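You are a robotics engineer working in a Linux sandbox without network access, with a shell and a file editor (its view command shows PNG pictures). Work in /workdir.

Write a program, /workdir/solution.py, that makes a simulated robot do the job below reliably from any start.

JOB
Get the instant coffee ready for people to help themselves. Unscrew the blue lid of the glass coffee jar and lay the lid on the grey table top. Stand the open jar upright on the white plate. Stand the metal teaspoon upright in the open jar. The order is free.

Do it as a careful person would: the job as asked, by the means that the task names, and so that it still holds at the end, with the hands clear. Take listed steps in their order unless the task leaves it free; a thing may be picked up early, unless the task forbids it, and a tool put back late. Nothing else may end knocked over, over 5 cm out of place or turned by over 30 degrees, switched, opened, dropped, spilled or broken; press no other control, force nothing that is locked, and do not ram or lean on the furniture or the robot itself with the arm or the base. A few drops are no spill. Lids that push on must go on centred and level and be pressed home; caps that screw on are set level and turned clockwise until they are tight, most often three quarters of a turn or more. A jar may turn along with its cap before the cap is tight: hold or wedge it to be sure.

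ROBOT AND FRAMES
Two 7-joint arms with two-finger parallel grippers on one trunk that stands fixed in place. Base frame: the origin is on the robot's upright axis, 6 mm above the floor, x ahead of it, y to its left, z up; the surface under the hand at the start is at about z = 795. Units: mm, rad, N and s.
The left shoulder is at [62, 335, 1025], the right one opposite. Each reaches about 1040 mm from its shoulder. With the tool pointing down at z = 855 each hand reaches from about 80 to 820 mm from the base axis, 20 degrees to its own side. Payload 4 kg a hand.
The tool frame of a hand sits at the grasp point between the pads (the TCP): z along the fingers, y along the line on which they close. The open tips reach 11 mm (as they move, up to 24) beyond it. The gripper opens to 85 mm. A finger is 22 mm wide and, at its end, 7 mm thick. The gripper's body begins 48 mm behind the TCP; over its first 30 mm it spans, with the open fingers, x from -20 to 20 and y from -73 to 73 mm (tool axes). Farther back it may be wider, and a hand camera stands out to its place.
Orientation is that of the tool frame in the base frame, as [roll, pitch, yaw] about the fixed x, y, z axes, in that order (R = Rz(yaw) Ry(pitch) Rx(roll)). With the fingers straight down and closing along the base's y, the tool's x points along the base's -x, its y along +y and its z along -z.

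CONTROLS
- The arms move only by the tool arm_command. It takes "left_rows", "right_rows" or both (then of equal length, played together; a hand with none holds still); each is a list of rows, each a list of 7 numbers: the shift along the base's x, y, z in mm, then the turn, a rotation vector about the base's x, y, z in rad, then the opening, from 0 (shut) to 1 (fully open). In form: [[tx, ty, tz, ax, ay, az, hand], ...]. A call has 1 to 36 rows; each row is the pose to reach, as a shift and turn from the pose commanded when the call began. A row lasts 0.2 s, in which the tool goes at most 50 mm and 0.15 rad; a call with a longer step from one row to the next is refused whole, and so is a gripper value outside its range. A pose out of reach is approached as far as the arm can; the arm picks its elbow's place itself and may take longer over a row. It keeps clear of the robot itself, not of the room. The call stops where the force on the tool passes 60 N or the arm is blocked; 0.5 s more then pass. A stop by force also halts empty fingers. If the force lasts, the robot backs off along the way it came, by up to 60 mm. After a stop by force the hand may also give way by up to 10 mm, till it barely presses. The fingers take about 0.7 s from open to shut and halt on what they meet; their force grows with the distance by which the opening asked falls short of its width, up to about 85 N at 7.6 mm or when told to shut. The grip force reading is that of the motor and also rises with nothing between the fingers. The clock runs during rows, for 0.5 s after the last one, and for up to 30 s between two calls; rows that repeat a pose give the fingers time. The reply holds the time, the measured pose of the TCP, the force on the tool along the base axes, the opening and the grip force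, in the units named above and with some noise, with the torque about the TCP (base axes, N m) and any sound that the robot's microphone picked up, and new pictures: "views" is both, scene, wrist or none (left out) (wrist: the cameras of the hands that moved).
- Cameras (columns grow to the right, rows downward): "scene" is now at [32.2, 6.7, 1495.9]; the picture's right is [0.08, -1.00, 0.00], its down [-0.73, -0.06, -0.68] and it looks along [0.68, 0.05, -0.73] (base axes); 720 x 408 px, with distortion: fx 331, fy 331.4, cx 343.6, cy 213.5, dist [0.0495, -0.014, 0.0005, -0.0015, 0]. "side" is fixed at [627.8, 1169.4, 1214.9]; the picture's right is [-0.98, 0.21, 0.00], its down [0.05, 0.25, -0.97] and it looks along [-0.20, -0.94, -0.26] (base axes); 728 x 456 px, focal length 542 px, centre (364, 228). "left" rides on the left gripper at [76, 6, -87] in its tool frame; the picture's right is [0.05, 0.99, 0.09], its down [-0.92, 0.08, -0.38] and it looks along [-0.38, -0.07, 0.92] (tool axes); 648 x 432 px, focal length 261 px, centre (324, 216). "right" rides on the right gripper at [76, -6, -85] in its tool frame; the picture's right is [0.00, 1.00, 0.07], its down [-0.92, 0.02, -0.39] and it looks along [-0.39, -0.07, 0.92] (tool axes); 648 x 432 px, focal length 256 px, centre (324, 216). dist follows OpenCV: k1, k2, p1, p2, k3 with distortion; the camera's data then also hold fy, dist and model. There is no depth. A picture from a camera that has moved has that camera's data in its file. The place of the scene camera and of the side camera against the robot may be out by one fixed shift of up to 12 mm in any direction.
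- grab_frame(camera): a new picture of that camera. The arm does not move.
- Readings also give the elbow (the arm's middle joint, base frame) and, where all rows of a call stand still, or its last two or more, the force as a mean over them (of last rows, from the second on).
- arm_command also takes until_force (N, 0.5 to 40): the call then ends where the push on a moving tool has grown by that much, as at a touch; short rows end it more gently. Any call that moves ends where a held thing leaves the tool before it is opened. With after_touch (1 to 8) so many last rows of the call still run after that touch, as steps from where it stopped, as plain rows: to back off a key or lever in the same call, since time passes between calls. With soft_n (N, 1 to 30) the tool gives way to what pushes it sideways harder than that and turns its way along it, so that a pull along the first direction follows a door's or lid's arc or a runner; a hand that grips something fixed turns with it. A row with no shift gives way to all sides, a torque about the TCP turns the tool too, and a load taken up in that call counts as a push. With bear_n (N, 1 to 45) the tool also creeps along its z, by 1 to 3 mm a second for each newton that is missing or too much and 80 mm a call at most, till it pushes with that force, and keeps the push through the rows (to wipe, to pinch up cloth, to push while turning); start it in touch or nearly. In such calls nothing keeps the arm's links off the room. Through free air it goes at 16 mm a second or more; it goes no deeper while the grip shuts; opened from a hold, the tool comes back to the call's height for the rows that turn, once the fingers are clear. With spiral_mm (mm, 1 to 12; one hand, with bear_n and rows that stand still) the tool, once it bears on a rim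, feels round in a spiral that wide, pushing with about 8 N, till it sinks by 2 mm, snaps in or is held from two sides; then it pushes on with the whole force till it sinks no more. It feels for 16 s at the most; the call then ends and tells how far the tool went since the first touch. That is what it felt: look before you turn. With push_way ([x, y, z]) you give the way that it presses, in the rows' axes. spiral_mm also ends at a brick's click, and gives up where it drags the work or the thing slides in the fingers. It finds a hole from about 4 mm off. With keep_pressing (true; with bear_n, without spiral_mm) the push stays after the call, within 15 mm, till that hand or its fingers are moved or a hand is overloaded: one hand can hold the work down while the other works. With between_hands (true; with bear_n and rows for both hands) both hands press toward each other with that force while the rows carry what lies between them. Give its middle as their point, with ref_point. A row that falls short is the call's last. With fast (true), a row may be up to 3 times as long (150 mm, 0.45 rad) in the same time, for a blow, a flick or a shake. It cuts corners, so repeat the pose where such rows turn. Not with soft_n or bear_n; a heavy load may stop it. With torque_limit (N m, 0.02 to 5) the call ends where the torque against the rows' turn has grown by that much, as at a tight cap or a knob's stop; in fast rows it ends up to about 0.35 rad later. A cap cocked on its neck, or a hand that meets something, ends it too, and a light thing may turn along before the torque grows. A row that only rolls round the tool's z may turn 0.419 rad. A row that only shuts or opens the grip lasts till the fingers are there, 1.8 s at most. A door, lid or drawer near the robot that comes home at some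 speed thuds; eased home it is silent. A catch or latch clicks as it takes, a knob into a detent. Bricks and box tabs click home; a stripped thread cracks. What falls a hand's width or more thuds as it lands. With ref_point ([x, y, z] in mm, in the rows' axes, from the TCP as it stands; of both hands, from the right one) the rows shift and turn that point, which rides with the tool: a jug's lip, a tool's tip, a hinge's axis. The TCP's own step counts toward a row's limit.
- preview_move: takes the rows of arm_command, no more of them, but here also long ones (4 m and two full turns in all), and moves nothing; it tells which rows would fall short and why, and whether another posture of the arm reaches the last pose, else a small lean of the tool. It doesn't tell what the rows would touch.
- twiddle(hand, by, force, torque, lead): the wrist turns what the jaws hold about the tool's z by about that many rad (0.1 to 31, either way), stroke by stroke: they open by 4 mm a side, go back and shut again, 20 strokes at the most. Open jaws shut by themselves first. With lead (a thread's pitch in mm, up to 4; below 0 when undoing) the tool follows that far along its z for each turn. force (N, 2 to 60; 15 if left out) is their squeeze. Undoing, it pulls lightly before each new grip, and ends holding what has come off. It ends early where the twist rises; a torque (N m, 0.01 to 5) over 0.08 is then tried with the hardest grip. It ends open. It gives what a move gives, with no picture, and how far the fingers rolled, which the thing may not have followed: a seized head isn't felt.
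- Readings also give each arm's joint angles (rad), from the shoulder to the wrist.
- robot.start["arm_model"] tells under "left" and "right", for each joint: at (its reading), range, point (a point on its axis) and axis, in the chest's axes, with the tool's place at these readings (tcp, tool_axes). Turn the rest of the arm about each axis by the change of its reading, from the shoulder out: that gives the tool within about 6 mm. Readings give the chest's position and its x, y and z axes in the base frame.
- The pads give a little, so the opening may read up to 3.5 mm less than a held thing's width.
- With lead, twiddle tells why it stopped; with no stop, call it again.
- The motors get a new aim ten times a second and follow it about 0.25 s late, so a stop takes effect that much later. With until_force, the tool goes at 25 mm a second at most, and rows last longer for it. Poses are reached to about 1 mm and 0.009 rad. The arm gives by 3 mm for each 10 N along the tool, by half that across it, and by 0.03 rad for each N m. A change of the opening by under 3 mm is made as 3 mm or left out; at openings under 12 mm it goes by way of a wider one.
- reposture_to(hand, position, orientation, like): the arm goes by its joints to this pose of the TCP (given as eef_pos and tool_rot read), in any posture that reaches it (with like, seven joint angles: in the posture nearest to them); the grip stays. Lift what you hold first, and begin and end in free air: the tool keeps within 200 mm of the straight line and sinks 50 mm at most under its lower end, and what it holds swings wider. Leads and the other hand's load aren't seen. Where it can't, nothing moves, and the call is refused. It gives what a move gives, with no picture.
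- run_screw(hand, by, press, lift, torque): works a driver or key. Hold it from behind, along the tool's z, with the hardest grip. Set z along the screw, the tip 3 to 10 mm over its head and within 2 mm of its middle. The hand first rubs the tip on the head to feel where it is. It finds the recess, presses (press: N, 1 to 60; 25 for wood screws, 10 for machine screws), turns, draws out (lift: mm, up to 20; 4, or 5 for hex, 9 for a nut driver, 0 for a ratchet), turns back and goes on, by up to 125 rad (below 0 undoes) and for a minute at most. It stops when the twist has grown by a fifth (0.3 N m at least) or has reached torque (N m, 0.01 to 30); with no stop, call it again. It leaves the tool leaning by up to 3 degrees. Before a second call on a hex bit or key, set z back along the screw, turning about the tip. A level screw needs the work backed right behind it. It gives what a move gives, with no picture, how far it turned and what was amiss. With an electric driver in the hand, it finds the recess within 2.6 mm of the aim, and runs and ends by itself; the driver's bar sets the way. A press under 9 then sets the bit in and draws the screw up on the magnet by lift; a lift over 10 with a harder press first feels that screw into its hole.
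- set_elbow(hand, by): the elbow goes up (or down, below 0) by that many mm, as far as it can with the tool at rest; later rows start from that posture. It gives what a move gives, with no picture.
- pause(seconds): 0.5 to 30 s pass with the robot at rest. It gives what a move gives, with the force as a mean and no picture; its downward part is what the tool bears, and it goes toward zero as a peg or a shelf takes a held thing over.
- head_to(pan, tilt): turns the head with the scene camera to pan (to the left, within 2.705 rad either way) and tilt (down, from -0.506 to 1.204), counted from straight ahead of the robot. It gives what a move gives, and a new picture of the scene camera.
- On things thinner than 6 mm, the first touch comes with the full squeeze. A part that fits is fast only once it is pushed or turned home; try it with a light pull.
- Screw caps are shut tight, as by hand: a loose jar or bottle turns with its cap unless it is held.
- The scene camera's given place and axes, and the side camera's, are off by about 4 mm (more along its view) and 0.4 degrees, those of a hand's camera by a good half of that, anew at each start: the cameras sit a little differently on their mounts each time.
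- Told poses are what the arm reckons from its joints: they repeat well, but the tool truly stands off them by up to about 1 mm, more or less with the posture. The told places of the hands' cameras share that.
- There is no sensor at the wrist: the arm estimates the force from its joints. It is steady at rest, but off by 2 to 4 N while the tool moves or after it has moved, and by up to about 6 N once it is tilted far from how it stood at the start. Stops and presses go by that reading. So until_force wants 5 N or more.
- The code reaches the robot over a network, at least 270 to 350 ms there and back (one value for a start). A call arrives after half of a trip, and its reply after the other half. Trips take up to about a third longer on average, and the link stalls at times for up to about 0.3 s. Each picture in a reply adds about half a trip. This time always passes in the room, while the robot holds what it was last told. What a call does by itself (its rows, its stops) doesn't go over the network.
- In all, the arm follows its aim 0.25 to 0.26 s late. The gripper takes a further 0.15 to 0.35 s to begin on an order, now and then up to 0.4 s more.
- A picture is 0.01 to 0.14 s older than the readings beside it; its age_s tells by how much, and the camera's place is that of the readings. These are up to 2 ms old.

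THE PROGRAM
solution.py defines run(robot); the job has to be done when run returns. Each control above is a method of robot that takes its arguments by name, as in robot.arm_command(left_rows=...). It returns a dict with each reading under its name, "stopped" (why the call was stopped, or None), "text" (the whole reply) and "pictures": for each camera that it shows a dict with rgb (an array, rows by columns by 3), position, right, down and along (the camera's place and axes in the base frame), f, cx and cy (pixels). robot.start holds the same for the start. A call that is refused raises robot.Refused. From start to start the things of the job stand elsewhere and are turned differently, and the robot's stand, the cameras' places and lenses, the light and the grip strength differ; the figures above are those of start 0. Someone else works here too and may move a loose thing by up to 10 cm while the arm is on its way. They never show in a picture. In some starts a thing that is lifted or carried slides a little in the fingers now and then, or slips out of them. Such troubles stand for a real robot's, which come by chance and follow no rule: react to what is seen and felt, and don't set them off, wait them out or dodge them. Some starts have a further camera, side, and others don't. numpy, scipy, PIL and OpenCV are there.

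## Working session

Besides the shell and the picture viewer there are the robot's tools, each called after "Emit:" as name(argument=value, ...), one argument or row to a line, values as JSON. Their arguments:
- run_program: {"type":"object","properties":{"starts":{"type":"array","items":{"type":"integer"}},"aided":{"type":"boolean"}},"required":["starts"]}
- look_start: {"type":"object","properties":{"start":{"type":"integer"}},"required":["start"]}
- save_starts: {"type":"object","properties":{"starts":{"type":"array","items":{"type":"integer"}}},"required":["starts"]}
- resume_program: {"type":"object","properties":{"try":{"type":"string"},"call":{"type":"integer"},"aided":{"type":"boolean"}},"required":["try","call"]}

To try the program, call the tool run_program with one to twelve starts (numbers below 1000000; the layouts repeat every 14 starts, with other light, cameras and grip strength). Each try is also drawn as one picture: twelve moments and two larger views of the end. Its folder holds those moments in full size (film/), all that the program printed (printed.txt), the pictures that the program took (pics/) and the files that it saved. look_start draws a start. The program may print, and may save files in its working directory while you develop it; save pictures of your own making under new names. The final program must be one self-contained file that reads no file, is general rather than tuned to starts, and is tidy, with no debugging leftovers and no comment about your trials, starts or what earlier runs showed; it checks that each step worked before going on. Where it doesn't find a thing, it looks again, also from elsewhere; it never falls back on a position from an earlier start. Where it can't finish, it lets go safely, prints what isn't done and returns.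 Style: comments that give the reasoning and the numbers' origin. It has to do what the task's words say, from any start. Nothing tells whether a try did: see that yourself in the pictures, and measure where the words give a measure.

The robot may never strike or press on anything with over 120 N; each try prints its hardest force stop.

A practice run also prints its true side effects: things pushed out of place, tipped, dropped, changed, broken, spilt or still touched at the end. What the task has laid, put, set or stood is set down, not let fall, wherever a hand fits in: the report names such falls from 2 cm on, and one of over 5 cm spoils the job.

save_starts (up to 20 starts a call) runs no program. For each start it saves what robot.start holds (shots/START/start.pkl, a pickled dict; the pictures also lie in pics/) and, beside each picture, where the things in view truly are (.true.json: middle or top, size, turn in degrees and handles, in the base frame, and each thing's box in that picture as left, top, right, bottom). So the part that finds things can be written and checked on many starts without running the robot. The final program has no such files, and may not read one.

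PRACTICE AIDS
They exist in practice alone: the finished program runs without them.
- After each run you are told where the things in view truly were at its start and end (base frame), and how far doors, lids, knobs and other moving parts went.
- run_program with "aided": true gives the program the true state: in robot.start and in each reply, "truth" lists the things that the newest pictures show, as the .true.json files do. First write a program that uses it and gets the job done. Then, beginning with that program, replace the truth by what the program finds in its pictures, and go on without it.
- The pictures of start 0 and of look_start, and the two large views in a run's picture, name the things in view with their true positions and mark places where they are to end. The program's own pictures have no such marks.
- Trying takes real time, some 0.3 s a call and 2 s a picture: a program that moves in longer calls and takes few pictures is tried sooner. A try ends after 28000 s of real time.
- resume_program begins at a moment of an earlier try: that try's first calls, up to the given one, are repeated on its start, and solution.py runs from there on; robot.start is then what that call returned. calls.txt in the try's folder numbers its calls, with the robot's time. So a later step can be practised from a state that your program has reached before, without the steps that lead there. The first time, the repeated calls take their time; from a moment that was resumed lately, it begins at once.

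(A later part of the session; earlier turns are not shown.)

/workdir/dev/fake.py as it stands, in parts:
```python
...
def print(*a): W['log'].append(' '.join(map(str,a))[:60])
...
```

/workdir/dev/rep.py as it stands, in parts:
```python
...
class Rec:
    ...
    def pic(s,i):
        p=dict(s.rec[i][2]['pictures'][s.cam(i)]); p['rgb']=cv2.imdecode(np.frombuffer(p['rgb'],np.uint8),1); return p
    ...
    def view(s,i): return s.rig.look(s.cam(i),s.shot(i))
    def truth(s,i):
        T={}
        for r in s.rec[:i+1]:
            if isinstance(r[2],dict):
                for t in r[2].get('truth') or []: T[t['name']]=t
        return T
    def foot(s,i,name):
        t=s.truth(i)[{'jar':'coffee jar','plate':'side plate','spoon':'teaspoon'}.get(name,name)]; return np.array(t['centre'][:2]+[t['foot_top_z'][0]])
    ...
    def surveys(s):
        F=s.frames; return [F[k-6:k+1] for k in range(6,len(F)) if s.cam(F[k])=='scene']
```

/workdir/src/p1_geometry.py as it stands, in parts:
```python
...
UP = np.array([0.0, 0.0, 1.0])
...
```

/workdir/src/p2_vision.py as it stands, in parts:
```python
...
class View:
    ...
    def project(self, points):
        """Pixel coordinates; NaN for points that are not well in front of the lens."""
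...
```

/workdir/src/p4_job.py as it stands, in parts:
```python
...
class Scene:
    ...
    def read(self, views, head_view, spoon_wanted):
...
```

```bash
cd /workdir && grep -v "survey/travel\|grab_frame" runs/013_start0/log.txt | cut -c1-250 | head -90
```

```text
#1 t1 <module> R [ 369.2  -70.3 1148.5] F [-0.1  0.4 -0.2] w 85.10 0.10 q [ 0.7  0.2 -0.   1.3  0.   1.6  2.4] 
#2 t9 clear_hands/travel L [ 480.4  439.3 1195.6] F [-0.1 -1.3 -1.3] w 85.10 0.00 q [-0.2  0.1  0.1  1.3 -0.1  1.4  0.3] 
#3 t16 clear_hands/travel R [ 480.7 -438.5 1195.1] F [ 1.   0.4 -0.5] w 85.10 0.10 q [-0.2  0.1  0.1  1.3 -0.1  1.4  0.3] 
table 4.50 [521.1  57.1   0. ]
plate [692. 360.   0.] 0.89
jar (([736.   65.5 796. ] 0.63 0.41) ([168.5 370.  796. ] 0.25 0.14) ([341.5 683.  796. ] 0.19 0.14))
mug [ 678. -288.  796.] 0.51
lid [738.  64. 937.] 0.94
spoons (([219.5 136.3] -80.42 0.30) ([206.9 325.2] 87.85 0.23) ([657.6 -61.2] 92.51 0.23))
SURVEY z 796.00 jar [736.   65.5 796. ] err [-2.   1.5  2. ]; lid [736.5  65.2 936. ] err [-1.5  1.2  1. ]; plate [692. 360. 796.] err [-2. -1.  2.]; spoon [219.5 136.3 796. ] err [-441.5  197.3    2. ] dyaw -172; mug [ 681. -289.  796.] err [ 0. 17.
plan_jar right 1.03 [692. 360. 801.]
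#17 t58 serve_jar/take_jar/travel R [681.6 -45.8 978.4] F [0.2 3.  0.6] w 85.10 0.00 q [ 0.   0.9 -0.   1.8  1.1 -1.2 -0.2] 
#18 t59 serve_jar/take_jar/travel R [667.8 -46.  884.2] F [-0.8  2.5  1.2] w 85.10 0.00 q [ 0.   1.  -0.   1.8  1.  -1.2 -0.2] 
jar (([735.  63. 796.] 0.61 0.47) ([698.  235.5 796. ] 0.26 0.06))
CLOSE jar [735.  63. 796.] err [-3. -1.  2.]
#20 t63 serve_jar/take_jar/move R [700.1   4.9 873. ] F [0.5 1.8 1. ] w 85.10 0.00 q [ 0.1  1.1 -0.1  1.7  1.  -1.1 -0.3] 
jar (([735.5  62.5 796. ] 0.52 0.50) ([707.5 227.  796. ] 0.23 0.02))
CLOSE jar [735.5  62.5 796. ] err [-2.5 -1.5  2. ]
#22 t67 serve_jar/take_jar/move R [733.   59.4 861.7] F [-0.3  3.1  1.4] w 85.10 0.20 q [ 0.2  1.2 -0.1  1.5  1.  -1.  -0.3] 
#23 t70 take_jar/take/grip R [733.2  58.  862.5] F [-0.6  2.   1.1] w 75.20 81.80 q [ 0.2  1.2 -0.1  1.5  1.  -1.  -0.3] 
#24 t72 serve_jar/jar_to_plate/travel L [ 480.2  438.9 1195. ] F [-1.1 -0.3 -1.7] w 85.10 0.10 q [-0.3  0.1  0.   1.3 -0.1  1.4  0.3] 
#25 t73 jar_to_plate/carry_jar/move R [733.4  57.9 899.6] F [ 0.1  3.4 -4.9] w 75.20 82.00 q [ 0.2  1.1 -0.1  1.5  1.  -1.  -0.4] 
   TRUTH coffee jar (738.00 65.00 913.00) -177.00 0
   TRUTH lid (738.00 65.00 985.00) -177.00 0
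#26 t78 jar_to_plate/carry_jar/move R [688.4 356.8 903.7] F [ 0.3  3.7 -5.8] w 75.20 81.50 q [ 0.9  1.2  0.   1.1 -0.3 -0.6  0.2] 
   TRUTH coffee jar (694.00 362.00 917.00) 165.00 0
   TRUTH lid (694.00 363.00 989.00) 165.00 0
plate [692. 364.   0.] 0.73
CLOSE plate [692. 364. 796.] err [-2.  3.  2.]
#28 t84 set_jar_down/feel/move R [689.3 357.9 868.4] F [ 0.5  3.5 -1.5] w 75.20 81.50 q [ 0.9  1.3  0.   1.1 -0.3 -0.6  0.2] STOP stopped in row 25 (right hand): the force on the tool changed by as much as was asked; the commanded pose now lies on th
   TRUTH coffee jar (695.00 363.00 882.00) 165.00 0
   TRUTH lid (695.00 363.00 954.00) 165.00 0
#29 t87 unscrew/close_in/travel L [ 692.2  358.9 1035.9] F [-0.1  0.   1. ] w 85.10 0.10 q [-0.   0.9  0.   0.5 -0.   1.7  0. ] 
lid [702. 368. 941.] 0.40
#31 t90 set_jar_down/feel/move R [689.3 357.8 868.5] F [ 0.7  2.9 -1.3] w 75.20 81.20 q [ 0.9  1.3  0.   1.1 -0.3 -0.6  0.2] STOP stopped in row 5 (right hand): the force on the tool changed by as much as was asked; the commanded pose now lies on the
#32 t92 clear_hands/release/grip R [688.  356.7 866.1] F [ 0.   3.1 -1. ] w 85.10 0.10 q [ 0.9  1.3  0.   1.1 -0.3 -0.6  0.2] 
#33 t94 clear_hands/move R [629.1 304.6 879.7] F [ 0.9  4.  -0.7] w 85.10 0.00 q [ 0.9  1.1  0.   1.4 -0.2 -0.8  0.1] 
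#34 t97 clear_hands/travel L [ 480.1  439.  1195.3] F [-0.3 -0.4 -0.9] w 85.10 0.00 q [-0.3  0.1  0.   1.3 -0.1  1.4  0.3] 
#35 t100 clear_hands/travel R [ 628.8  303.5 1177.7] F [ 0.9  3.4 -0.6] w 85.10 0.00 q [ 0.9  0.8 -0.   1.4 -0.2 -0.8  0.1] 
#36 t109 clear_hands/travel R [ 480.8 -438.2 1195.2] F [ 0.   0.3 -1.1] w 85.10 0.00 q [-0.3  0.1  0.   1.3 -0.1  1.4  0.3] 
plate [692. 360.   0.] 0.69
jar (([692.5 361.5 796. ] 0.60 0.42) ([342. 683. 796.] 0.19 0.16) ([168. 370. 796.] 0.25 0.14))
jar (([692.  361.5 801. ] 0.65 0.61))
mug [ 678. -288.  796.] 0.51
lid [694. 360. 937.] 0.91
spoons (([213.  182.7] 93.85 0.29) ([206.1 315. ] 88.93 0.25) ([658. -60.] 91.79 0.23))
SURVEY z 796.00 jar [692.  361.5 801. ] err [-3.  -1.5  0. ]; lid [693.2 362.2 940.8] err [-1.8 -0.8 -0.2]; plate [692. 360. 796.] err [-2. -1.  2.]; spoon [213.  182.7 796. ] err [-448.   243.7    2. ] dyaw 2; mug [ 681. -288.  796.] err [ 0. 18.  2
plan_jar right 0.93 [692. 360. 801.]
#50 t144 serve_jar/take_jar/travel R [612.1 256.9 889. ] F [ 1.4  3.1 -0.3] w 85.10 0.10 q [ 0.7  1.1 -0.   1.6  0.2 -1.  -0.1] 
jar (([692.5 362.5 801. ] 0.62 0.49) ([660. 502. 801.] 0.24 0.06))
CLOSE jar [692.5 362.5 801. ] err [-2.5 -0.5  0. ]
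#52 t148 serve_jar/take_jar/move R [651.5 308.  878.8] F [ 0.3  2.7 -0.3] w 85.10 0.10 q [ 0.7  1.2 -0.   1.4  0.2 -0.8 -0.1] 
jar (([693. 362. 801.] 0.58 0.53))
CLOSE jar [693. 362. 801.] err [-2. -1.  0.]
#54 t153 serve_jar/take_jar/move R [691.  359.  866.6] F [-0.2  2.8  0.7] w 85.10 0.00 q [ 0.8  1.3 -0.   1.   0.3 -0.6 -0.1] 
#55 t155 take_jar/take/grip R [691.1 358.5 866.8] F [0.1 2.6 0.5] w 74.20 82.30 q [ 0.8  1.3 -0.   1.   0.3 -0.6 -0.1] 
#56 t156 serve_jar/jar_to_plate/travel L [ 480.4  439.  1195.2] F [ 0.1 -0.2 -1.3] w 85.10 0.10 q [-0.2  0.1  0.1  1.3 -0.1  1.4  0.3] 
#57 t158 jar_to_plate/carry_jar/move R [687.9 354.6 868. ] F [-0.4  1.9 -3.6] w 74.20 82.80 q [ 0.8  1.3 -0.1  1.1  0.3 -0.6 -0.1] STOP stopped in row 4 (right hand): the arm was blocked; the commanded pose is now the measured one
   TRUTH coffee jar (692.00 360.00 883.00) 166.00 2
#58 t160 set_jar_down/feel/move R [688.1 356.  867.4] F [1.8 3.4 0.4] w 74.20 82.20 q [ 0.8  1.3 -0.1  1.1  0.3 -0.6 -0.1] STOP stopped in row 7 (right hand): the force on the tool changed by as much as was asked; the commanded pose now lies on the r
#59 t162 clear_hands/release/grip R [687.1 355.  867.7] F [ 0.   3.1 -0.7] w 85.10 0.10 q [ 0.8  1.3 -0.1  1.1  0.3 -0.6 -0.1] 
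   TRUTH coffee jar (689.00 359.00 882.00) 166.00 0
   TRUTH lid (689.00 359.00 954.00) 166.00 0
#60 t164 clear_hands/move R [640.4 291.7 884.5] F [0.8 2.  1.3] w 85.10 0.10 q [ 0.7  1.1 -0.1  1.4  0.2 -0.8 -0.1] 
#61 t165 clear_hands/travel L [ 480.4  439.  1195.2] F [ 0.1  0.  -1.5] w 85.10 0.00 q [-0.2  0.1  0.1  1.3 -0.1  1.4  0.3] 
#62 t173 clear_hands/travel R [ 481.  -438.2 1195.4] F [ 0.6  0.2 -1.8] w 85.10 0.00 q [-0.3  0.1  0.1  1.3 -0.1  1.4  0.3] 
plate [692. 360.   0.] 0.70
jar (([687.  357.5 796. ] 0.61 0.41) ([421. 681. 796.] 0.19 0.15) ([ 188.5 -285.5  796. ] 0.27 0.15))
jar (([686.5 357.5 801. ] 0.64 0.60))
mug [ 678. -288.  796.] 0.51
lid [686. 356. 937.] 0.91
spoons (([212.8 183. ] 94.21 0.28) ([658. -60.] 91.79 0.25) ([206.1 313.8] 88.93 0.23))
SURVEY z 796.00 jar [686.5 357.5 801. ] err [-2.5 -1.5  0. ]; lid [687.8 357.5 940.5] err [-1.2 -1.5 -0.5]; plate [692. 360. 796.] err [-2. -1.  2.]; spoon [212.8 183.  796. ] err [-448.2  244.     2. ] dyaw 2; mug [ 680.5 -289.   796. ] err [-0.5 17
plan_jar right 0.93 [692. 360. 801.]
#76 t208 serve_jar/take_jar/travel R [606.7 252.5 889.3] F [0.6 2.3 0.5] w 85.10 0.10 q [ 0.7  1.1 -0.   1.7  0.2 -1.  -0.1] 
jar (([687. 358. 801.] 0.64 0.50) ([874.5 468.  801. ] 0.31 0.16) ([658. 502. 801.] 0.25 0.07))
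CLOSE jar [687. 358. 801.] err [-2. -1.  0.]
#78 t212 serve_jar/take_jar/move R [646.  303.7 877.8] F [0.5 2.  0.1] w 85.10 0.20 q [ 0.7  1.2 -0.   1.4  0.2 -0.8 -0.1] 
jar (([687.5 358.  801. ] 0.61 0.53))
CLOSE jar [687.5 358.  801. ] err [-1.5 -1.   0. ]
#80 t216 serve_jar/take_jar/move R [685.5 354.2 866.6] F [-0.3  2.4  0.6] w 85.10 0.00 q [ 0.8  1.3 -0.1  1.1  0.3 -0.6 -0.1] 
#81 t218 take_jar/take/grip R [685.6 354.5 867.6] F [-0.6  2.4  0.8] w 74.20 82.50 q [ 0.8  1.3 -0.1  1.1  0.3 -0.6 -0.1] 
#82 t220 serve_jar/jar_to_plate/travel L [ 480.2  438.8 1195.2] F [-0.8  0.2 -2.1] w 85.10 0.10 q [-0.3  0.1  0.1  1.3 -0.1  1.4  0.3] 
#83 t222 jar_to_plate/carry_jar/move R [682.2 351.7 871. ] F [ 0.8  2.  -4.4] w 74.20 82.40 q [ 0.8  1.2 -0.   1.1  0.3 -0.6 -0.2] STOP stopped in row 4 (right hand): the arm was blocked; the commanded pose is now the measured one
   TRUTH coffee jar (686.00 357.00 886.00) 166.00 2
   TRUTH lid (688.00 359.00 958.00) 166.00 2
#84 t224 set_jar_down/feel/move R [682.6 351.4 867.8] F [-0.5  3.6 -0.9] w 74.20 81.80 q [ 0.8  1.3 -0.   1.1  0.3 -0.6 -0.1] STOP stopped in row 9 (right hand): the force on the tool changed by as much as was asked; the commanded pose now lies on th
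   TRUTH coffee jar (686.00 357.00 883.00) 166.00 1
   TRUTH lid (688.00 358.00 955.00) 166.00 1
#85 t226 clear_hands/release/grip R [681.3 351.3 867.7] F [0.9 2.3 0.4] w 85.10 0.00 q [ 0.8  1.3 -0.   1.1  0.3 -0.6 -0.2] 
```

View /workdir/runs/013_start0/film.png

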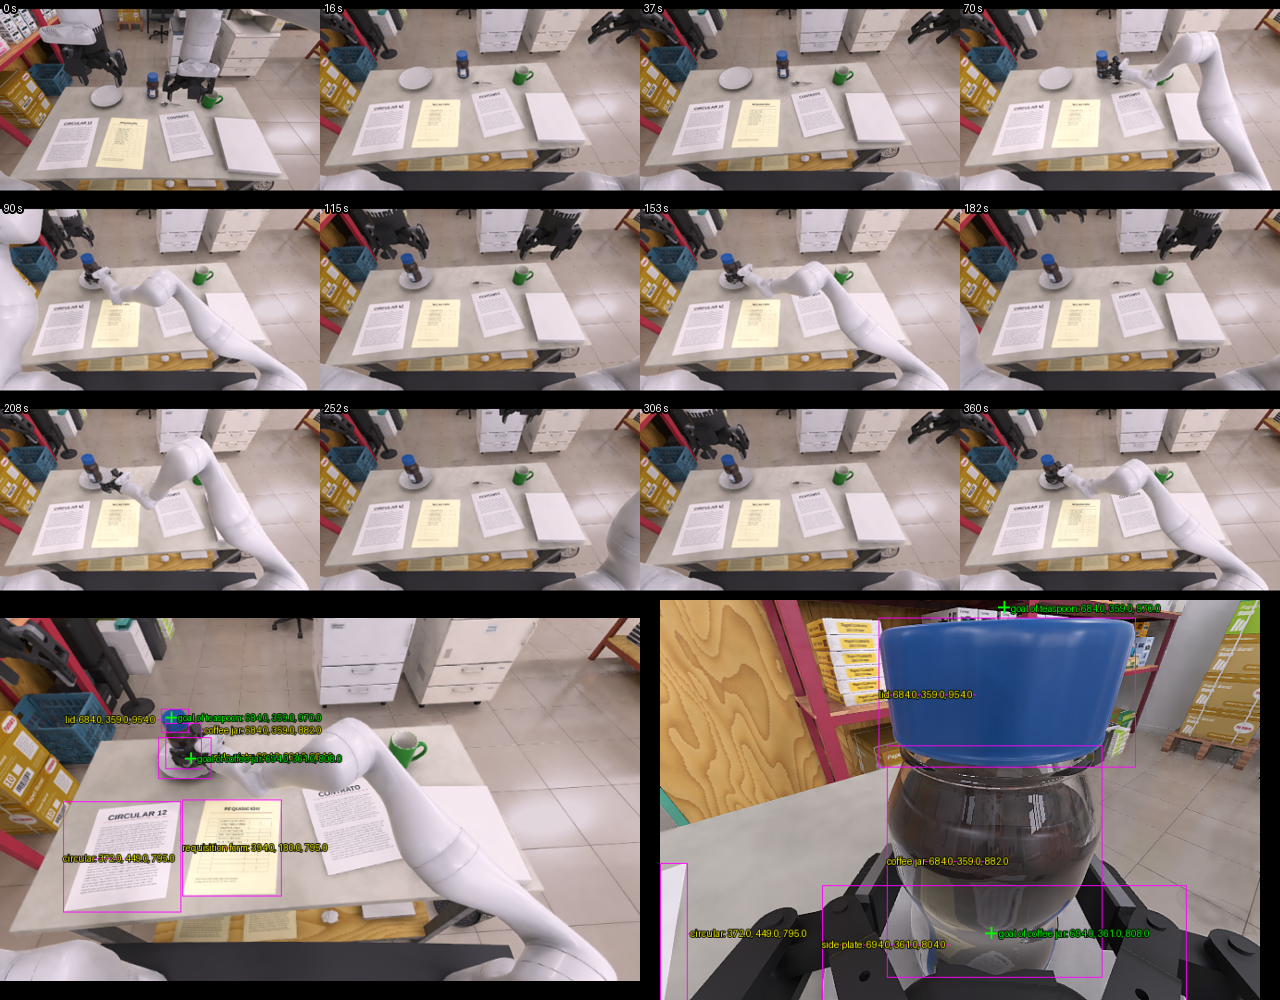

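```bash
cd /workdir && grep -v "survey/travel\|grab_frame" runs/013_start0/log.txt | cut -c1-200 | tail -42 | grep "^#"; cat > /tmp/a.py <<'EOF'
exec(open('/workdir/dev/rep.py').read())
R=Rec('013_start0'); np.set_printoptions(precision=3)
for i in (56,57): print(R.rec[i][1]); print(R.rec[i][2]['text'])
V=R.view(30); im=R.pic(30)['rgb'].copy(); m=np.isnan(V.grey); im[m]=im[m]//2+np.array([0,60,0],np.uint8)
cv2.imwrite('/tmp/a.png',np.hstack([im,np.repeat((np.nan_to_num(V.blue,nan=.3)*255).astype(np.uint8)[...,None],3,-1)])[...,::-1])
EOF
python /tmp/a.py
```

```text
#106 t280 serve_jar/take_jar/move R [680.3 351.3 866.6] F [ 1.   2.7 -0.3] w 85.10 0.10 q [ 0.8  1.3 -0.   1.1  0.2 -0.6 -0.1] 
#107 t282 take_jar/take/grip R [680.3 350.9 867.4] F [1.7 4.  0.8] w 74.20 81.80 q [ 0.8  1.3 -0.   1.1  0.2 -0.6 -0.1] 
#108 t283 serve_jar/jar_to_plate/travel L [ 480.2  438.8 1195.1] F [-1.1  0.1 -0.7] w 85.10 0.10 q [-0.3  0.1  0.   1.3 -0.1  1.4  0.3] 
#109 t285 jar_to_plate/carry_jar/move R [679.1 349.9 894.1] F [-0.2  2.2 -5. ] w 74.20 81.20 q [ 0.8  1.2 -0.1  1.1  0.3 -0.6 -0.1] 
#110 t290 set_jar_down/feel/move R [680.4 351.5 866.1] F [ 1.1  2.3 -0.2] w 73.30 73.70 q [ 0.8  1.3 -0.1  1.1  0.2 -0.6 -0.1] STOP stopped in row 22 (right hand): the force on the tool changed by as 
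#111 t292 clear_hands/release/grip R [680.4 351.5 866.2] F [ 1.4  1.5 -0.4] w 85.10 0.00 q [ 0.8  1.3 -0.1  1.1  0.2 -0.6 -0.1] 
#112 t294 clear_hands/move R [632.8 287.8 879.9] F [1.5 3.4 0.2] w 85.10 0.10 q [ 0.7  1.1 -0.1  1.5  0.2 -0.9 -0.1] 
#113 t295 clear_hands/travel L [ 480.1  438.8 1195.2] F [-1.1  0.1 -0.7] w 85.10 0.00 q [-0.3  0.1  0.   1.3 -0.1  1.4  0.3] 
#114 t303 clear_hands/travel R [ 480.6 -438.7 1195.2] F [-0.2 -0.3 -1.1] w 85.10 0.00 q [-0.4  0.1 -0.   1.3 -0.1  1.4  0.3] 
#128 t338 serve_jar/take_jar/travel R [602.1 251.8 889.8] F [0.9 2.2 0.2] w 85.10 0.00 q [ 0.7  1.1 -0.   1.7  0.2 -1.  -0.1] 
#130 t342 serve_jar/take_jar/move R [641.6 302.1 876.9] F [0.5 2.7 0.7] w 85.10 0.10 q [ 0.7  1.2 -0.   1.4  0.2 -0.8 -0.1] 
#132 t347 serve_jar/take_jar/move R [679.8 354.  867. ] F [ 0.5  2.2 -1.2] w 85.10 0.10 q [ 0.8  1.3 -0.   1.1  0.2 -0.6 -0.1] 
#133 t349 take_jar/take/grip R [680.9 353.9 867.3] F [0.5 2.4 0.7] w 73.90 82.00 q [ 0.8  1.3 -0.   1.1  0.2 -0.6 -0.1] 
#134 t350 serve_jar/jar_to_plate/travel L [ 480.1  439.2 1195.1] F [-0.5 -0.1 -1.5] w 85.10 0.10 q [-0.2  0.1  0.1  1.3 -0.1  1.4  0.3] 
#135 t352 jar_to_plate/carry_jar/move R [677.8 352.  881.8] F [-0.2  1.6 -5.5] w 73.90 82.30 q [ 0.8  1.2 -0.1  1.1  0.3 -0.6 -0.1] 
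#136 t356 set_jar_down/feel/move R [680.8 354.2 873.3] F [ 0.4  2.4 -5. ] w 73.90 81.90 q [ 0.8  1.3 -0.   1.1  0.2 -0.6 -0.1] 
#137 t358 put_down_loads/move R [681.6 355.  867.3] F [ 1.   2.5 -1.1] w 73.90 82.50 q [ 0.8  1.3 -0.   1.1  0.2 -0.6 -0.1] STOP stopped in row 4 (right hand): the force on the tool changed by as much
#138 t359 put_down_loads/release/grip R [680.3 353.9 867.7] F [0.3 2.8 0.6] w 85.10 0.00 q [ 0.8  1.3 -0.   1.1  0.2 -0.6 -0.1] 
#139 t360 put_down_loads/move R [681.8 355.  872.9] F [0.8 1.7 0.2] w 85.10 0.10 q [ 0.8  1.3 -0.   1.1  0.2 -0.6 -0.1] 
{'hand': 'left', 'position': [480.3602972286692, 438.9022450300814, 1195.0407609161339], 'like': [-0.32299302490829934, 0.08487609840210975, 0.0, 1.337125619231165, -0.09476794861426817, 1.4349448540333338, 0.3219986019054233], 'orientation': [3.1415068704145535, -0.30001581582601555, 0.0006460123672622498]}
time_s: 155.9
left_eef_pos: [480.4, 439.0, 1195.2]
left_tool_rot: [3.142, -0.302, 0.0]
left_ft_force: [0.1, -0.2, -1.3]
left_moment: [0.13, -0.26, 0.06]
left_grip_width: 85.1
left_grasp_force: 0.1
left_joint angles: [-0.243, 0.08, 0.091, 1.344, -0.105, 1.431, 0.332]
left_elbow: [91.8, 343.1, 1444.0]
right_eef_pos: [691.1, 358.5, 866.8]
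right_tool_rot: [3.126, -1.394, 0.943]
right_ft_force: [-0.3, 2.4, 1.7]
right_moment: [-0.14, 0.43, -0.65]
right_grip_width: 74.2
right_grasp_force: 83.4
right_joint angles: [0.759, 1.299, -0.047, 1.038, 0.26, -0.595, -0.141]
right_elbow: [356.9, -54.9, 1138.2]
chest position: [0.0, -0.0, 1024.8]
chest axes: [[1.0, 0.0, 0.0], [0.0, 1.0, 0.0], [0.0, 0.0, 1.0]]
head pan, tilt: [0.0, 0.949]
{'right_rows': [[0.0, 0.0, 9.5, 0.0, 0.0, 0.0, 0.0], [0.0, 0.0, 19.0, 0.0, 0.0, 0.0, 0.0], [0.0, 0.0, 28.5, 0.0, 0.0, 0.0, 0.0], [0.0, 0.0, 38.0, 0.0, 0.0, 0.0, 0.0]]}
time_s: 158.0
left_eef_pos: [480.5, 439.1, 1195.1]
left_tool_rot: [3.142, -0.302, 0.0]
left_ft_force: [0.2, -0.1, -1.4]
left_moment: [0.12, -0.25, 0.05]
left_grip_width: 85.1
left_grasp_force: 0.1
left_joint angles: [-0.243, 0.08, 0.091, 1.344, -0.105, 1.431, 0.332]
left_elbow: [91.8, 343.1, 1444.0]
right_eef_pos: [687.9, 354.6, 868.0]
right_tool_rot: [-3.124, -1.353, 0.909]
right_ft_force: [-0.4, 1.9, -3.6]
right_moment: [0.14, 0.32, -0.52]
right_grip_width: 74.2
right_grasp_force: 82.8
right_joint angles: [0.752, 1.267, -0.059, 1.066, 0.272, -0.55, -0.147]
right_elbow: [357.1, -59.1, 1151.2]
right joints allow a turn about the tool's z of: [6.283, -5.934]
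chest position: [0.1, -0.0, 1024.8]
chest axes: [[1.0, 0.0, -0.0001], [0.0, 1.0, 0.0], [0.0001, 0.0, 1.0]]
head pan, tilt: [0.0, 0.949]
stops so far: 1
stopped in row 4 (right hand): the arm was blocked; the commanded pose is now the measured one
```

View /tmp/a.png

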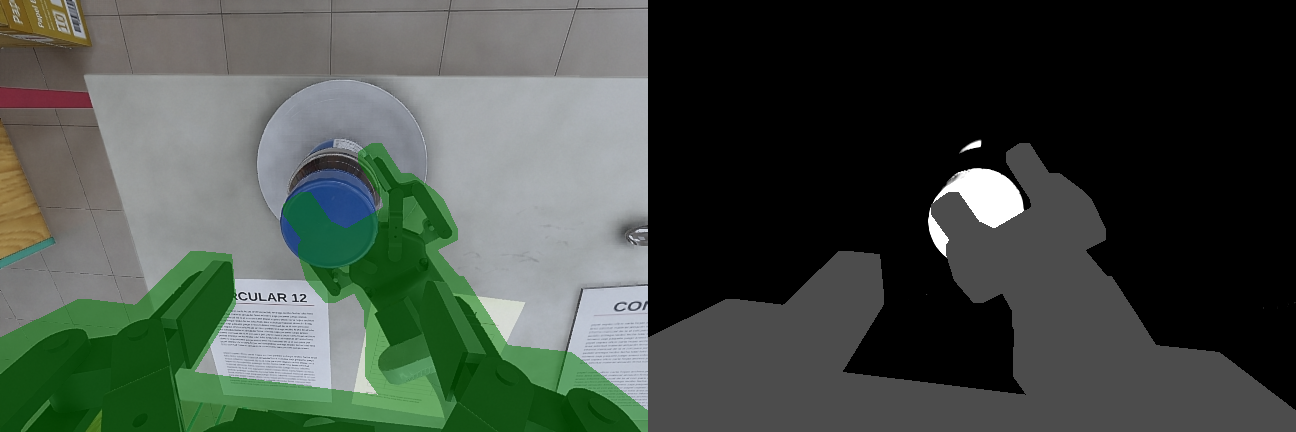

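```bash
cd /workdir && grep -v "survey/travel\|grab_frame" runs/013_start3/log.txt | sed 's/ q \[[^]]*\]//; s/the force on the tool changed.*/force/' | cut -c1-230 | sed -n '24,105p'
```

```text
#25 t75 jar_to_plate/carry_jar/move R [ 327.6 -141.9  909.3] F [-2.   1.7 -4.3] w 74.40 72.10 
   TRUTH coffee jar (325.00 -136.00 924.00) -150.00 1
   TRUTH lid (326.00 -137.00 997.00) -93.00 1
plate [ 326. -136.    0.] 0.97
CLOSE plate [ 326.  -136.   800.5] err [ 1.   0.  -0.5]
#27 t81 set_jar_down/feel/move R [ 327.  -141.7  874.6] F [-1.   3.7 -3.9] w 74.40 72.00 STOP stopped in row 20 (right hand): force
   TRUTH coffee jar (325.00 -136.00 889.00) -150.00 1
   TRUTH lid (326.00 -136.00 962.00) -93.00 1
#28 t85 unscrew/close_in/travel L [ 324.1 -138.6 1041. ] F [-0.1  0.1  0.4] w 85.20 0.00 
lid [ 322.  -128.   946.5] 0.91
CLOSE lid [ 326.5 -135.5  946.5] err [ 0.5  0.5 -1.5]
#30 t87 serve_jar/unscrew/move L [ 327.  -134.9 1001.3] F [1.5 0.4 0.4] w 85.20 0.00 
#31 t89 serve_jar/unscrew/move L [ 326.5 -135.3  969.8] F [0.6 0.  0.6] w 85.20 0.10 
#32 t118 serve_jar/unscrew L [ 326.1 -136.6  980.6] F [0.2 0.2 0. ] w 65.10 75.00 STOP it has come off its thread and is still held
   TRUTH lid (326.00 -137.00 971.00) -83.00 0
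#33 t119 unscrew/take/grip L [ 326.  -136.6  980.5] F [0.3 0.2 0. ] w 65.10 75.20 
#34 t121 serve_jar/unscrew/move L [ 326.  -136.8 1000.9] F [ 1.   1.  -0.8] w 65.10 74.90 
   TRUTH lid (326.00 -137.00 991.00) -83.00 0
#35 t122 serve_jar/unscrew/move L [ 324.9 -136.1 1039.5] F [ 0.3  1.  -0.5] w 65.10 74.30 
   TRUTH lid (325.00 -136.00 1030.00) -83.00 1
#36 t132 serve_jar/lay_lid/travel L [408.9   9.5 884.6] F [ 0.1  0.1 -0.5] w 65.10 75.20 
   TRUTH lid (409.00 9.00 875.00) 105.00 1
#37 t133 serve_jar/lay_lid/move L [410.4   9.1 870. ] F [0.9 1.1 0.9] w 65.10 74.30 
   TRUTH lid (410.00 9.00 860.00) 104.00 1
#38 t139 serve_jar/lay_lid/move L [409.8  10.4 824.1] F [ 0.9 -0.6  1.5] w 65.10 75.10 STOP stopped in row 26 (left hand): force
   TRUTH lid (410.00 10.00 814.00) 105.00 1
#39 t141 lay_lid/release/grip L [409.8  10.4 824.1] F [ 0.9 -0.9  0.9] w 84.90 0.10 
#40 t142 serve_jar/lay_lid/move L [409.3  10.3 885.3] F [-0.5  1.   0.7] w 84.90 0.10 
#41 t144 serve_jar/release/grip R [ 327.  -142.6  875.4] F [-0.6  1.7 -0.4] w 85.20 0.10 
#42 t146 serve_jar/move R [ 359.9 -225.2  890.1] F [ 0.3  3.5 -0.4] w 85.20 0.00 
#43 t147 clear_hands/travel R [ 376.4 -230.6  928.7] F [-1.3  3.3 -1.8] w 85.20 0.10 
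#44 t160 clear_hands/travel R [ 480.7 -439.1 1195. ] F [ 0.   1.5 -0.3] w 85.20 0.00 
#45 t164 clear_hands/travel L [ 480.5  438.7 1195.3] F [ 1.5 -0.1  0.2] w 84.90 0.00 
plate [ 326. -138.    0.] 0.80
jar (([ 324.5 -140.5  800.5] 0.55 0.36) ([ 176.5 -423.5  800.5] 0.37 0.23) ([408.   10.5 800.5] 0.34 0.18))
jar (([ 326.5 -138.5  805.5] 0.57 0.47) ([207.  -73.  805.5] 0.31 0.38) ([ 227.  -232.5  805.5] 0.28 0.30))
mug [414.  480.  800.5] 0.51
lid [410.    8.  800.5] 0.95
spoons (([305.1  30.8] 52.57 0.29) ([ 230.1 -203.2] 83.91 0.27) ([ 228.3 -263.7] 81.49 0.22))
SURVEY z 800.50 jar [ 326.5 -138.5  805.5] err [ 1.5 -0.5 -1.5]; lid [409.2   9.2 799.8] err [-0.8 -0.8 -1.2]; plate [ 326.  -138.   800.5] err [ 1.  -2.  -0.5]; spoon [305.1  30.8 800.5] err [ 1.1 -0.2 -0.5] dyaw -0; mug [412.5 4
#59 t194 pick_spoon/close_in/travel L [298.7  23.2 914.4] F [ 0.3 -0.6 -0.4] w 84.90 0.00 
spoons (([303.9  31.2] 52.21 0.28) ([360.8 104.6] -127.43 0.13) ([ 324.2 -101.2] -81.94 0.09))
CLOSE spoon [303.9  31.2 800.5] err [-0.1  0.2 -0.5] dyaw -1
#61 t198 serve_spoon/pick_spoon/grip L [299.1  23.5 914.5] F [ 0.5 -0.5 -0.4] w 22.50 0.10 
#62 t198 serve_spoon/pick_spoon/travel L [297.9  23.6 914.6] F [ 0.6 -0.6  0.2] w 22.50 0.00 
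#63 t200 serve_spoon/pick_spoon/move L [299.1  25.5 862. ] F [ 0.9  0.1 -0.2] w 22.50 0.00 
#64 t202 serve_spoon/pick_spoon/move L [298.6  25.3 844.5] F [ 0.8  0.  -0.3] w 22.50 0.20 
#65 t205 pick_spoon/feel/move L [298.4  24.7 825.3] F [0.6 1.  0.4] w 22.50 0.20 STOP stopped in row 13 (left hand): force
#66 t206 serve_spoon/pick_spoon/move L [298.3  24.3 827.6] F [ 0.5  0.3 -0.8] w 22.50 0.10 
#67 t208 pick_spoon/take/grip L [298.3  24.3 827.5] F [ 0.4  0.3 -0.9] w 7.20 77.10 
#68 t210 serve_spoon/pick_spoon/move L [299.3  25.8 914.8] F [ 0.7  0.4 -0.9] w 7.20 76.50 
   TRUTH teaspoon (305.00 33.00 896.00) 52.00 0
#69 t212 serve_spoon/pass_spoon/travel L [ 307.2   14.3 1054. ] F [ 0.8  1.2 -1.4] w 7.20 76.60 
   TRUTH teaspoon (317.00 16.00 1035.00) 51.00 20
#70 t216 serve_spoon/pass_spoon/travel L [510.1  10.  996.7] F [ 2.   1.5 -1.4] w 7.20 76.80 
   TRUTH teaspoon (513.00 2.00 977.00) 81.00 48
#71 t217 serve_spoon/pass_spoon/travel L [499.5  12.4 919.9] F [ 2.9  0.5 -0.8] w 7.20 76.50 
   TRUTH teaspoon (499.00 5.00 901.00) 90.00 46
#72 t219 serve_spoon/pass_spoon/grip R [ 480.1 -438.9 1195. ] F [-0.3  1.6 -0.9] w 39.90 0.10 
#73 t222 serve_spoon/pass_spoon/travel R [ 500.  -113.5 1018.7] F [-0.5  2.3 -1.4] w 39.90 0.00 
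#74 t224 serve_spoon/pass_spoon/move R [500.1 -74.1 976.3] F [-1.2  1.8 -0.1] w 39.90 0.00 
#75 t226 serve_spoon/pass_spoon/move R [500.2 -45.4 946.4] F [-1.2  1.6 -0.5] w 39.90 0.00 
#76 t228 pass_spoon/take/grip R [500.2 -45.3 946.6] F [-1.7  2.  -0.6] w 3.30 72.10 
#77 t230 pass_spoon/release/grip L [499.6  12.2 920.9] F [ 2.6  1.1 -0.7] w 39.90 0.10 
#78 t232 serve_spoon/pass_spoon/move L [500.2  85.6 990.5] F [ 1.2  0.4 -2. ] w 39.90 0.00 
#79 t238 serve_spoon/pass_spoon/travel L [ 480.3  438.7 1195.5] F [ 1.4 -0.7 -0.5] w 39.90 0.00 
#80 t241 stand_spoon/close_in/travel R [ 311.  -151.7 1183.6] F [-1.2  2.3 -0.7] w 3.30 72.00 
   TRUTH teaspoon (316.00 -143.00 1117.00) 31.00 90
#81 t243 stand_spoon/close_in/travel R [ 328.7 -140.3 1135.6] F [-0.4  1.  -0.6] w 3.30 71.90 
   TRUTH teaspoon (325.00 -137.00 1068.00) -60.00 91
jar (([ 325.  -137.5  805.5] 0.50 0.67) ([ 185.  -180.   805.5] 0.25 0.28) ([205.  -67.5 805.5] 0.22 0.26))
CLOSE jar [ 325.  -137.5  805.5] err [ 0.   0.5 -1.5]
#83 t244 serve_spoon/stand_spoon/move R [ 327.3 -139.2 1135.7] F [-0.4  1.  -0.9] w 3.30 72.50 
#84 t252 serve_spoon/stand_spoon/move R [ 325.2 -136.9  996.2] F [0.5 1.3 1.2] w 3.30 72.40 
   TRUTH teaspoon (322.00 -134.00 929.00) -60.00 91
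#85 t255 serve_spoon/stand_spoon/move R [ 325.1 -137.   958.6] F [-1.   2.   0.6] w 3.30 72.80 
   TRUTH teaspoon (321.00 -134.00 891.00) -76.00 91
#86 t257 stand_spoon/release/grip R [ 325.1 -137.1  958.7] F [-0.6  1.6  0.3] w 9.90 0.00 
#87 t260 serve_spoon/stand_spoon/move R [ 325.2 -136.9 1036.2] F [ 0.8  1.8 -1.1] w 9.90 0.10 
#88 t261 clear_hands/travel L [ 480.4  438.4 1195.2] F [ 1.3 -0.2 -1. ] w 39.90 0.20 
#89 t263 clear_hands/release/grip L [ 480.4  438.4 1195.2] F [ 1.3 -0.2 -1. ] w 85.20 0.00 
#90 t266 clear_hands/travel R [ 479.9 -439.3 1194.8] F [-0.7  2.9 -1.7] w 9.90 0.00 
```

View /workdir/runs/013_start3/film.png

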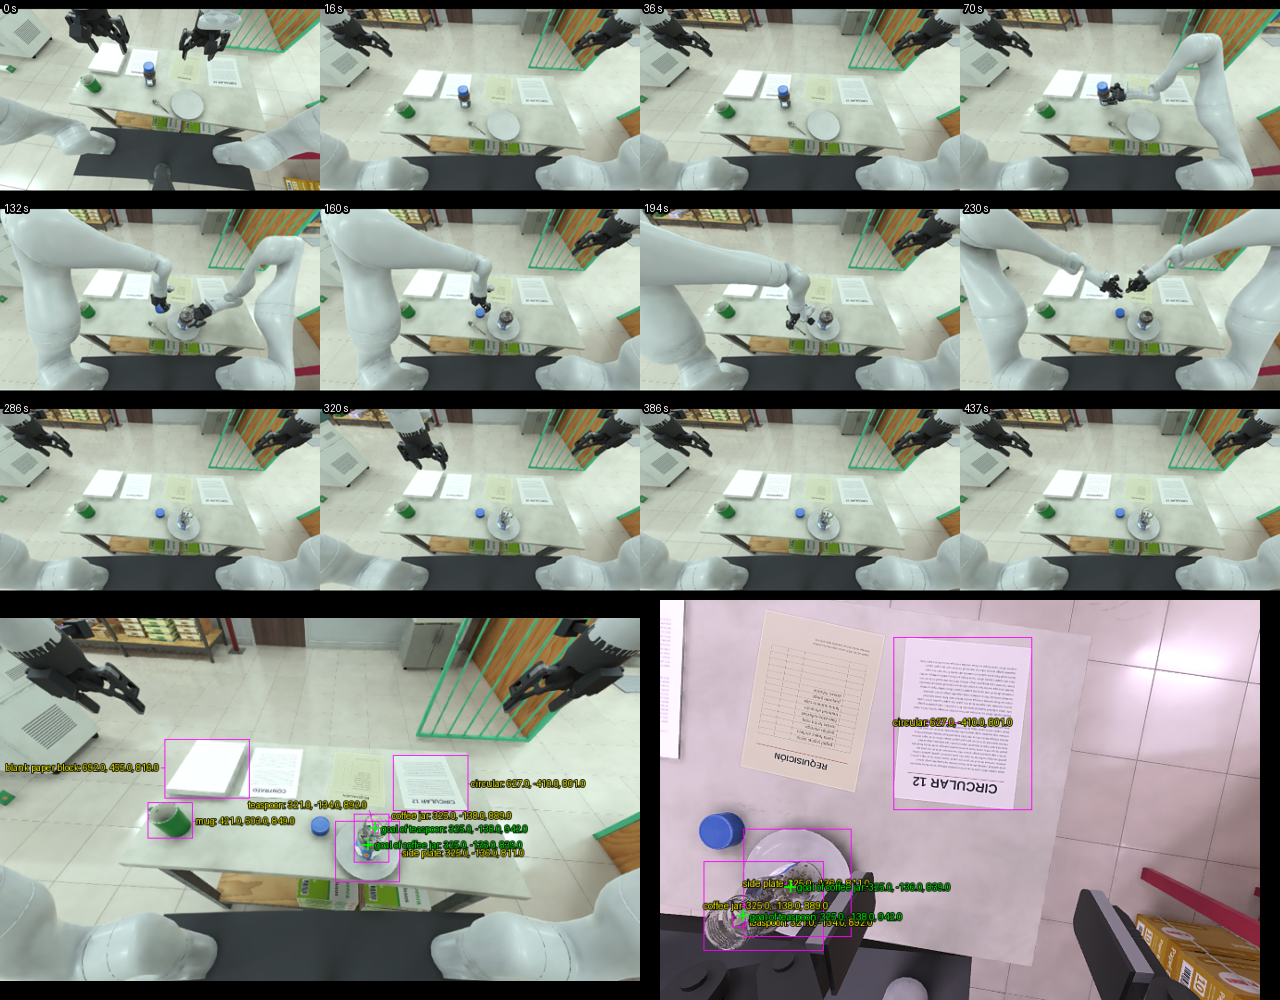

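```bash
cd /workdir && grep -v "survey/travel\|grab_frame" runs/013_start3/log.txt | sed 's/ q \[[^]]*\]//; s/the force on the tool changed.*/force/' | cut -c1-230 | sed -n '106,125p'; cat > /tmp/a.py <<'EOF'
exec(open('/workdir/dev/rep.py').read())
R=Rec('013_start3'); S=R.surveys(); ims=[]
def crop(i,c,rad=110):
    V=R.view(i); im=R.pic(i)['rgb']; p=V.project(c); r=rad*V.focal[0]/((c-V.origin)@V.axes[2]); s=150/r
    return cv2.warpAffine(im,np.array([[s,0,150-s*p[0]],[0,s,150-s*p[1]]]),(300,300),flags=cv2.INTER_CUBIC)
rows=[]
for ii in S[1:3]:
    c=R.foot(ii[0],'jar')+80*UP; rows.append(np.hstack([crop(ii[k],c) for k in (0,1,5,6)]))
a=np.hstack([R.pic(60)['rgb'],R.pic(82)['rgb']]); rows.append(cv2.resize(a,(1200,400)))
cv2.imwrite('/tmp/a.png',np.vstack(rows)[...,::-1])
print(R.truth(110)['teaspoon'])
EOF
python /tmp/a.py
```

```text
#91 t268 clear_hands/release/grip R [ 479.8 -439.  1195. ] F [-0.6  3.1 -1.7] w 85.20 0.00 
plate [ 326. -138.    0.] 0.78
jar (([ 176.5 -423.5  800.5] 0.36 0.23) ([407.    9.5 800.5] 0.35 0.18) ([407.   10.  800.5] 0.35 0.18))
mug [414.  480.  800.5] 0.51
lid [410.    8.  800.5] 0.95
SURVEY z 800.50 jar [ 176.5 -423.5  800.5] err [-148.5 -285.5   -6.5]; lid [409.8   8.8 800.5] err [-0.2 -1.2 -0.5]; plate [ 326.  -138.   800.5] err [ 1.  -2.  -0.5]; spoon None; mug [414.5 489.5 800.5] err [ -6.5 -13.5  -0.5] dy
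plan_jar right 1.02 [ 326.  -138.   805.5]
#105 t301 serve_jar/take_jar/travel R [ 104.  -553.7  918.3] F [-0.5  2.5 -1.1] w 85.20 0.00 
#106 t302 serve_jar/take_jar/travel R [ 108.6 -535.9  889.3] F [-2.5  3.2 -1.3] w 85.20 0.10 
jar (([ 173.5 -291.   800.5] 0.39 0.11) ([ 128.5 -444.5  800.5] 0.37 0.09))
#108 t304 clear_hands/travel L [ 480.3  438.1 1194.6] F [ 1.  -0.4  0.2] w 85.20 0.10 
#109 t306 clear_hands/travel R [ 104.7 -553.4  919. ] F [-1.8  3.3 -2.4] w 85.20 0.10 
#110 t317 clear_hands/travel R [ 480.7 -438.5 1195.1] F [-0.2  1.7 -0.9] w 85.20 0.10 
plate [ 326. -136.    0.] 0.80
jar (([ 176.5 -423.5  800.5] 0.38 0.23) ([408.5   9.  800.5] 0.35 0.18) ([408.5   9.  800.5] 0.35 0.18))
mug [414.  480.  800.5] 0.51
lid [410.    8.  800.5] 0.95
SURVEY z 800.50 jar [ 176.5 -423.5  800.5] err [-148.5 -285.5   -6.5]; lid [409.5   9.2 800. ] err [-0.5 -0.8 -1. ]; plate [ 326.  -136.   800.5] err [ 1.   0.  -0.5]; spoon None; mug [412.5 486.5 800.5] err [ -8.5 -16.5  -0.5] dy
plan_jar right 1.02 [ 326.  -136.   805.5]
#124 t350 serve_jar/take_jar/travel R [ 103.9 -553.3  918.7] F [-0.5  2.8 -1.9] w 85.20 0.00 
{'name': 'teaspoon', 'centre': [321.0, -134.0, 892.0], 'size': [140.0, 29.0, 14.0], 'yaw': 125.0, 'tilt': 88, 'foot_top_z': [822.0, 962.0], 'handles': [[322.0, -135.0, 911.0]]}
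```

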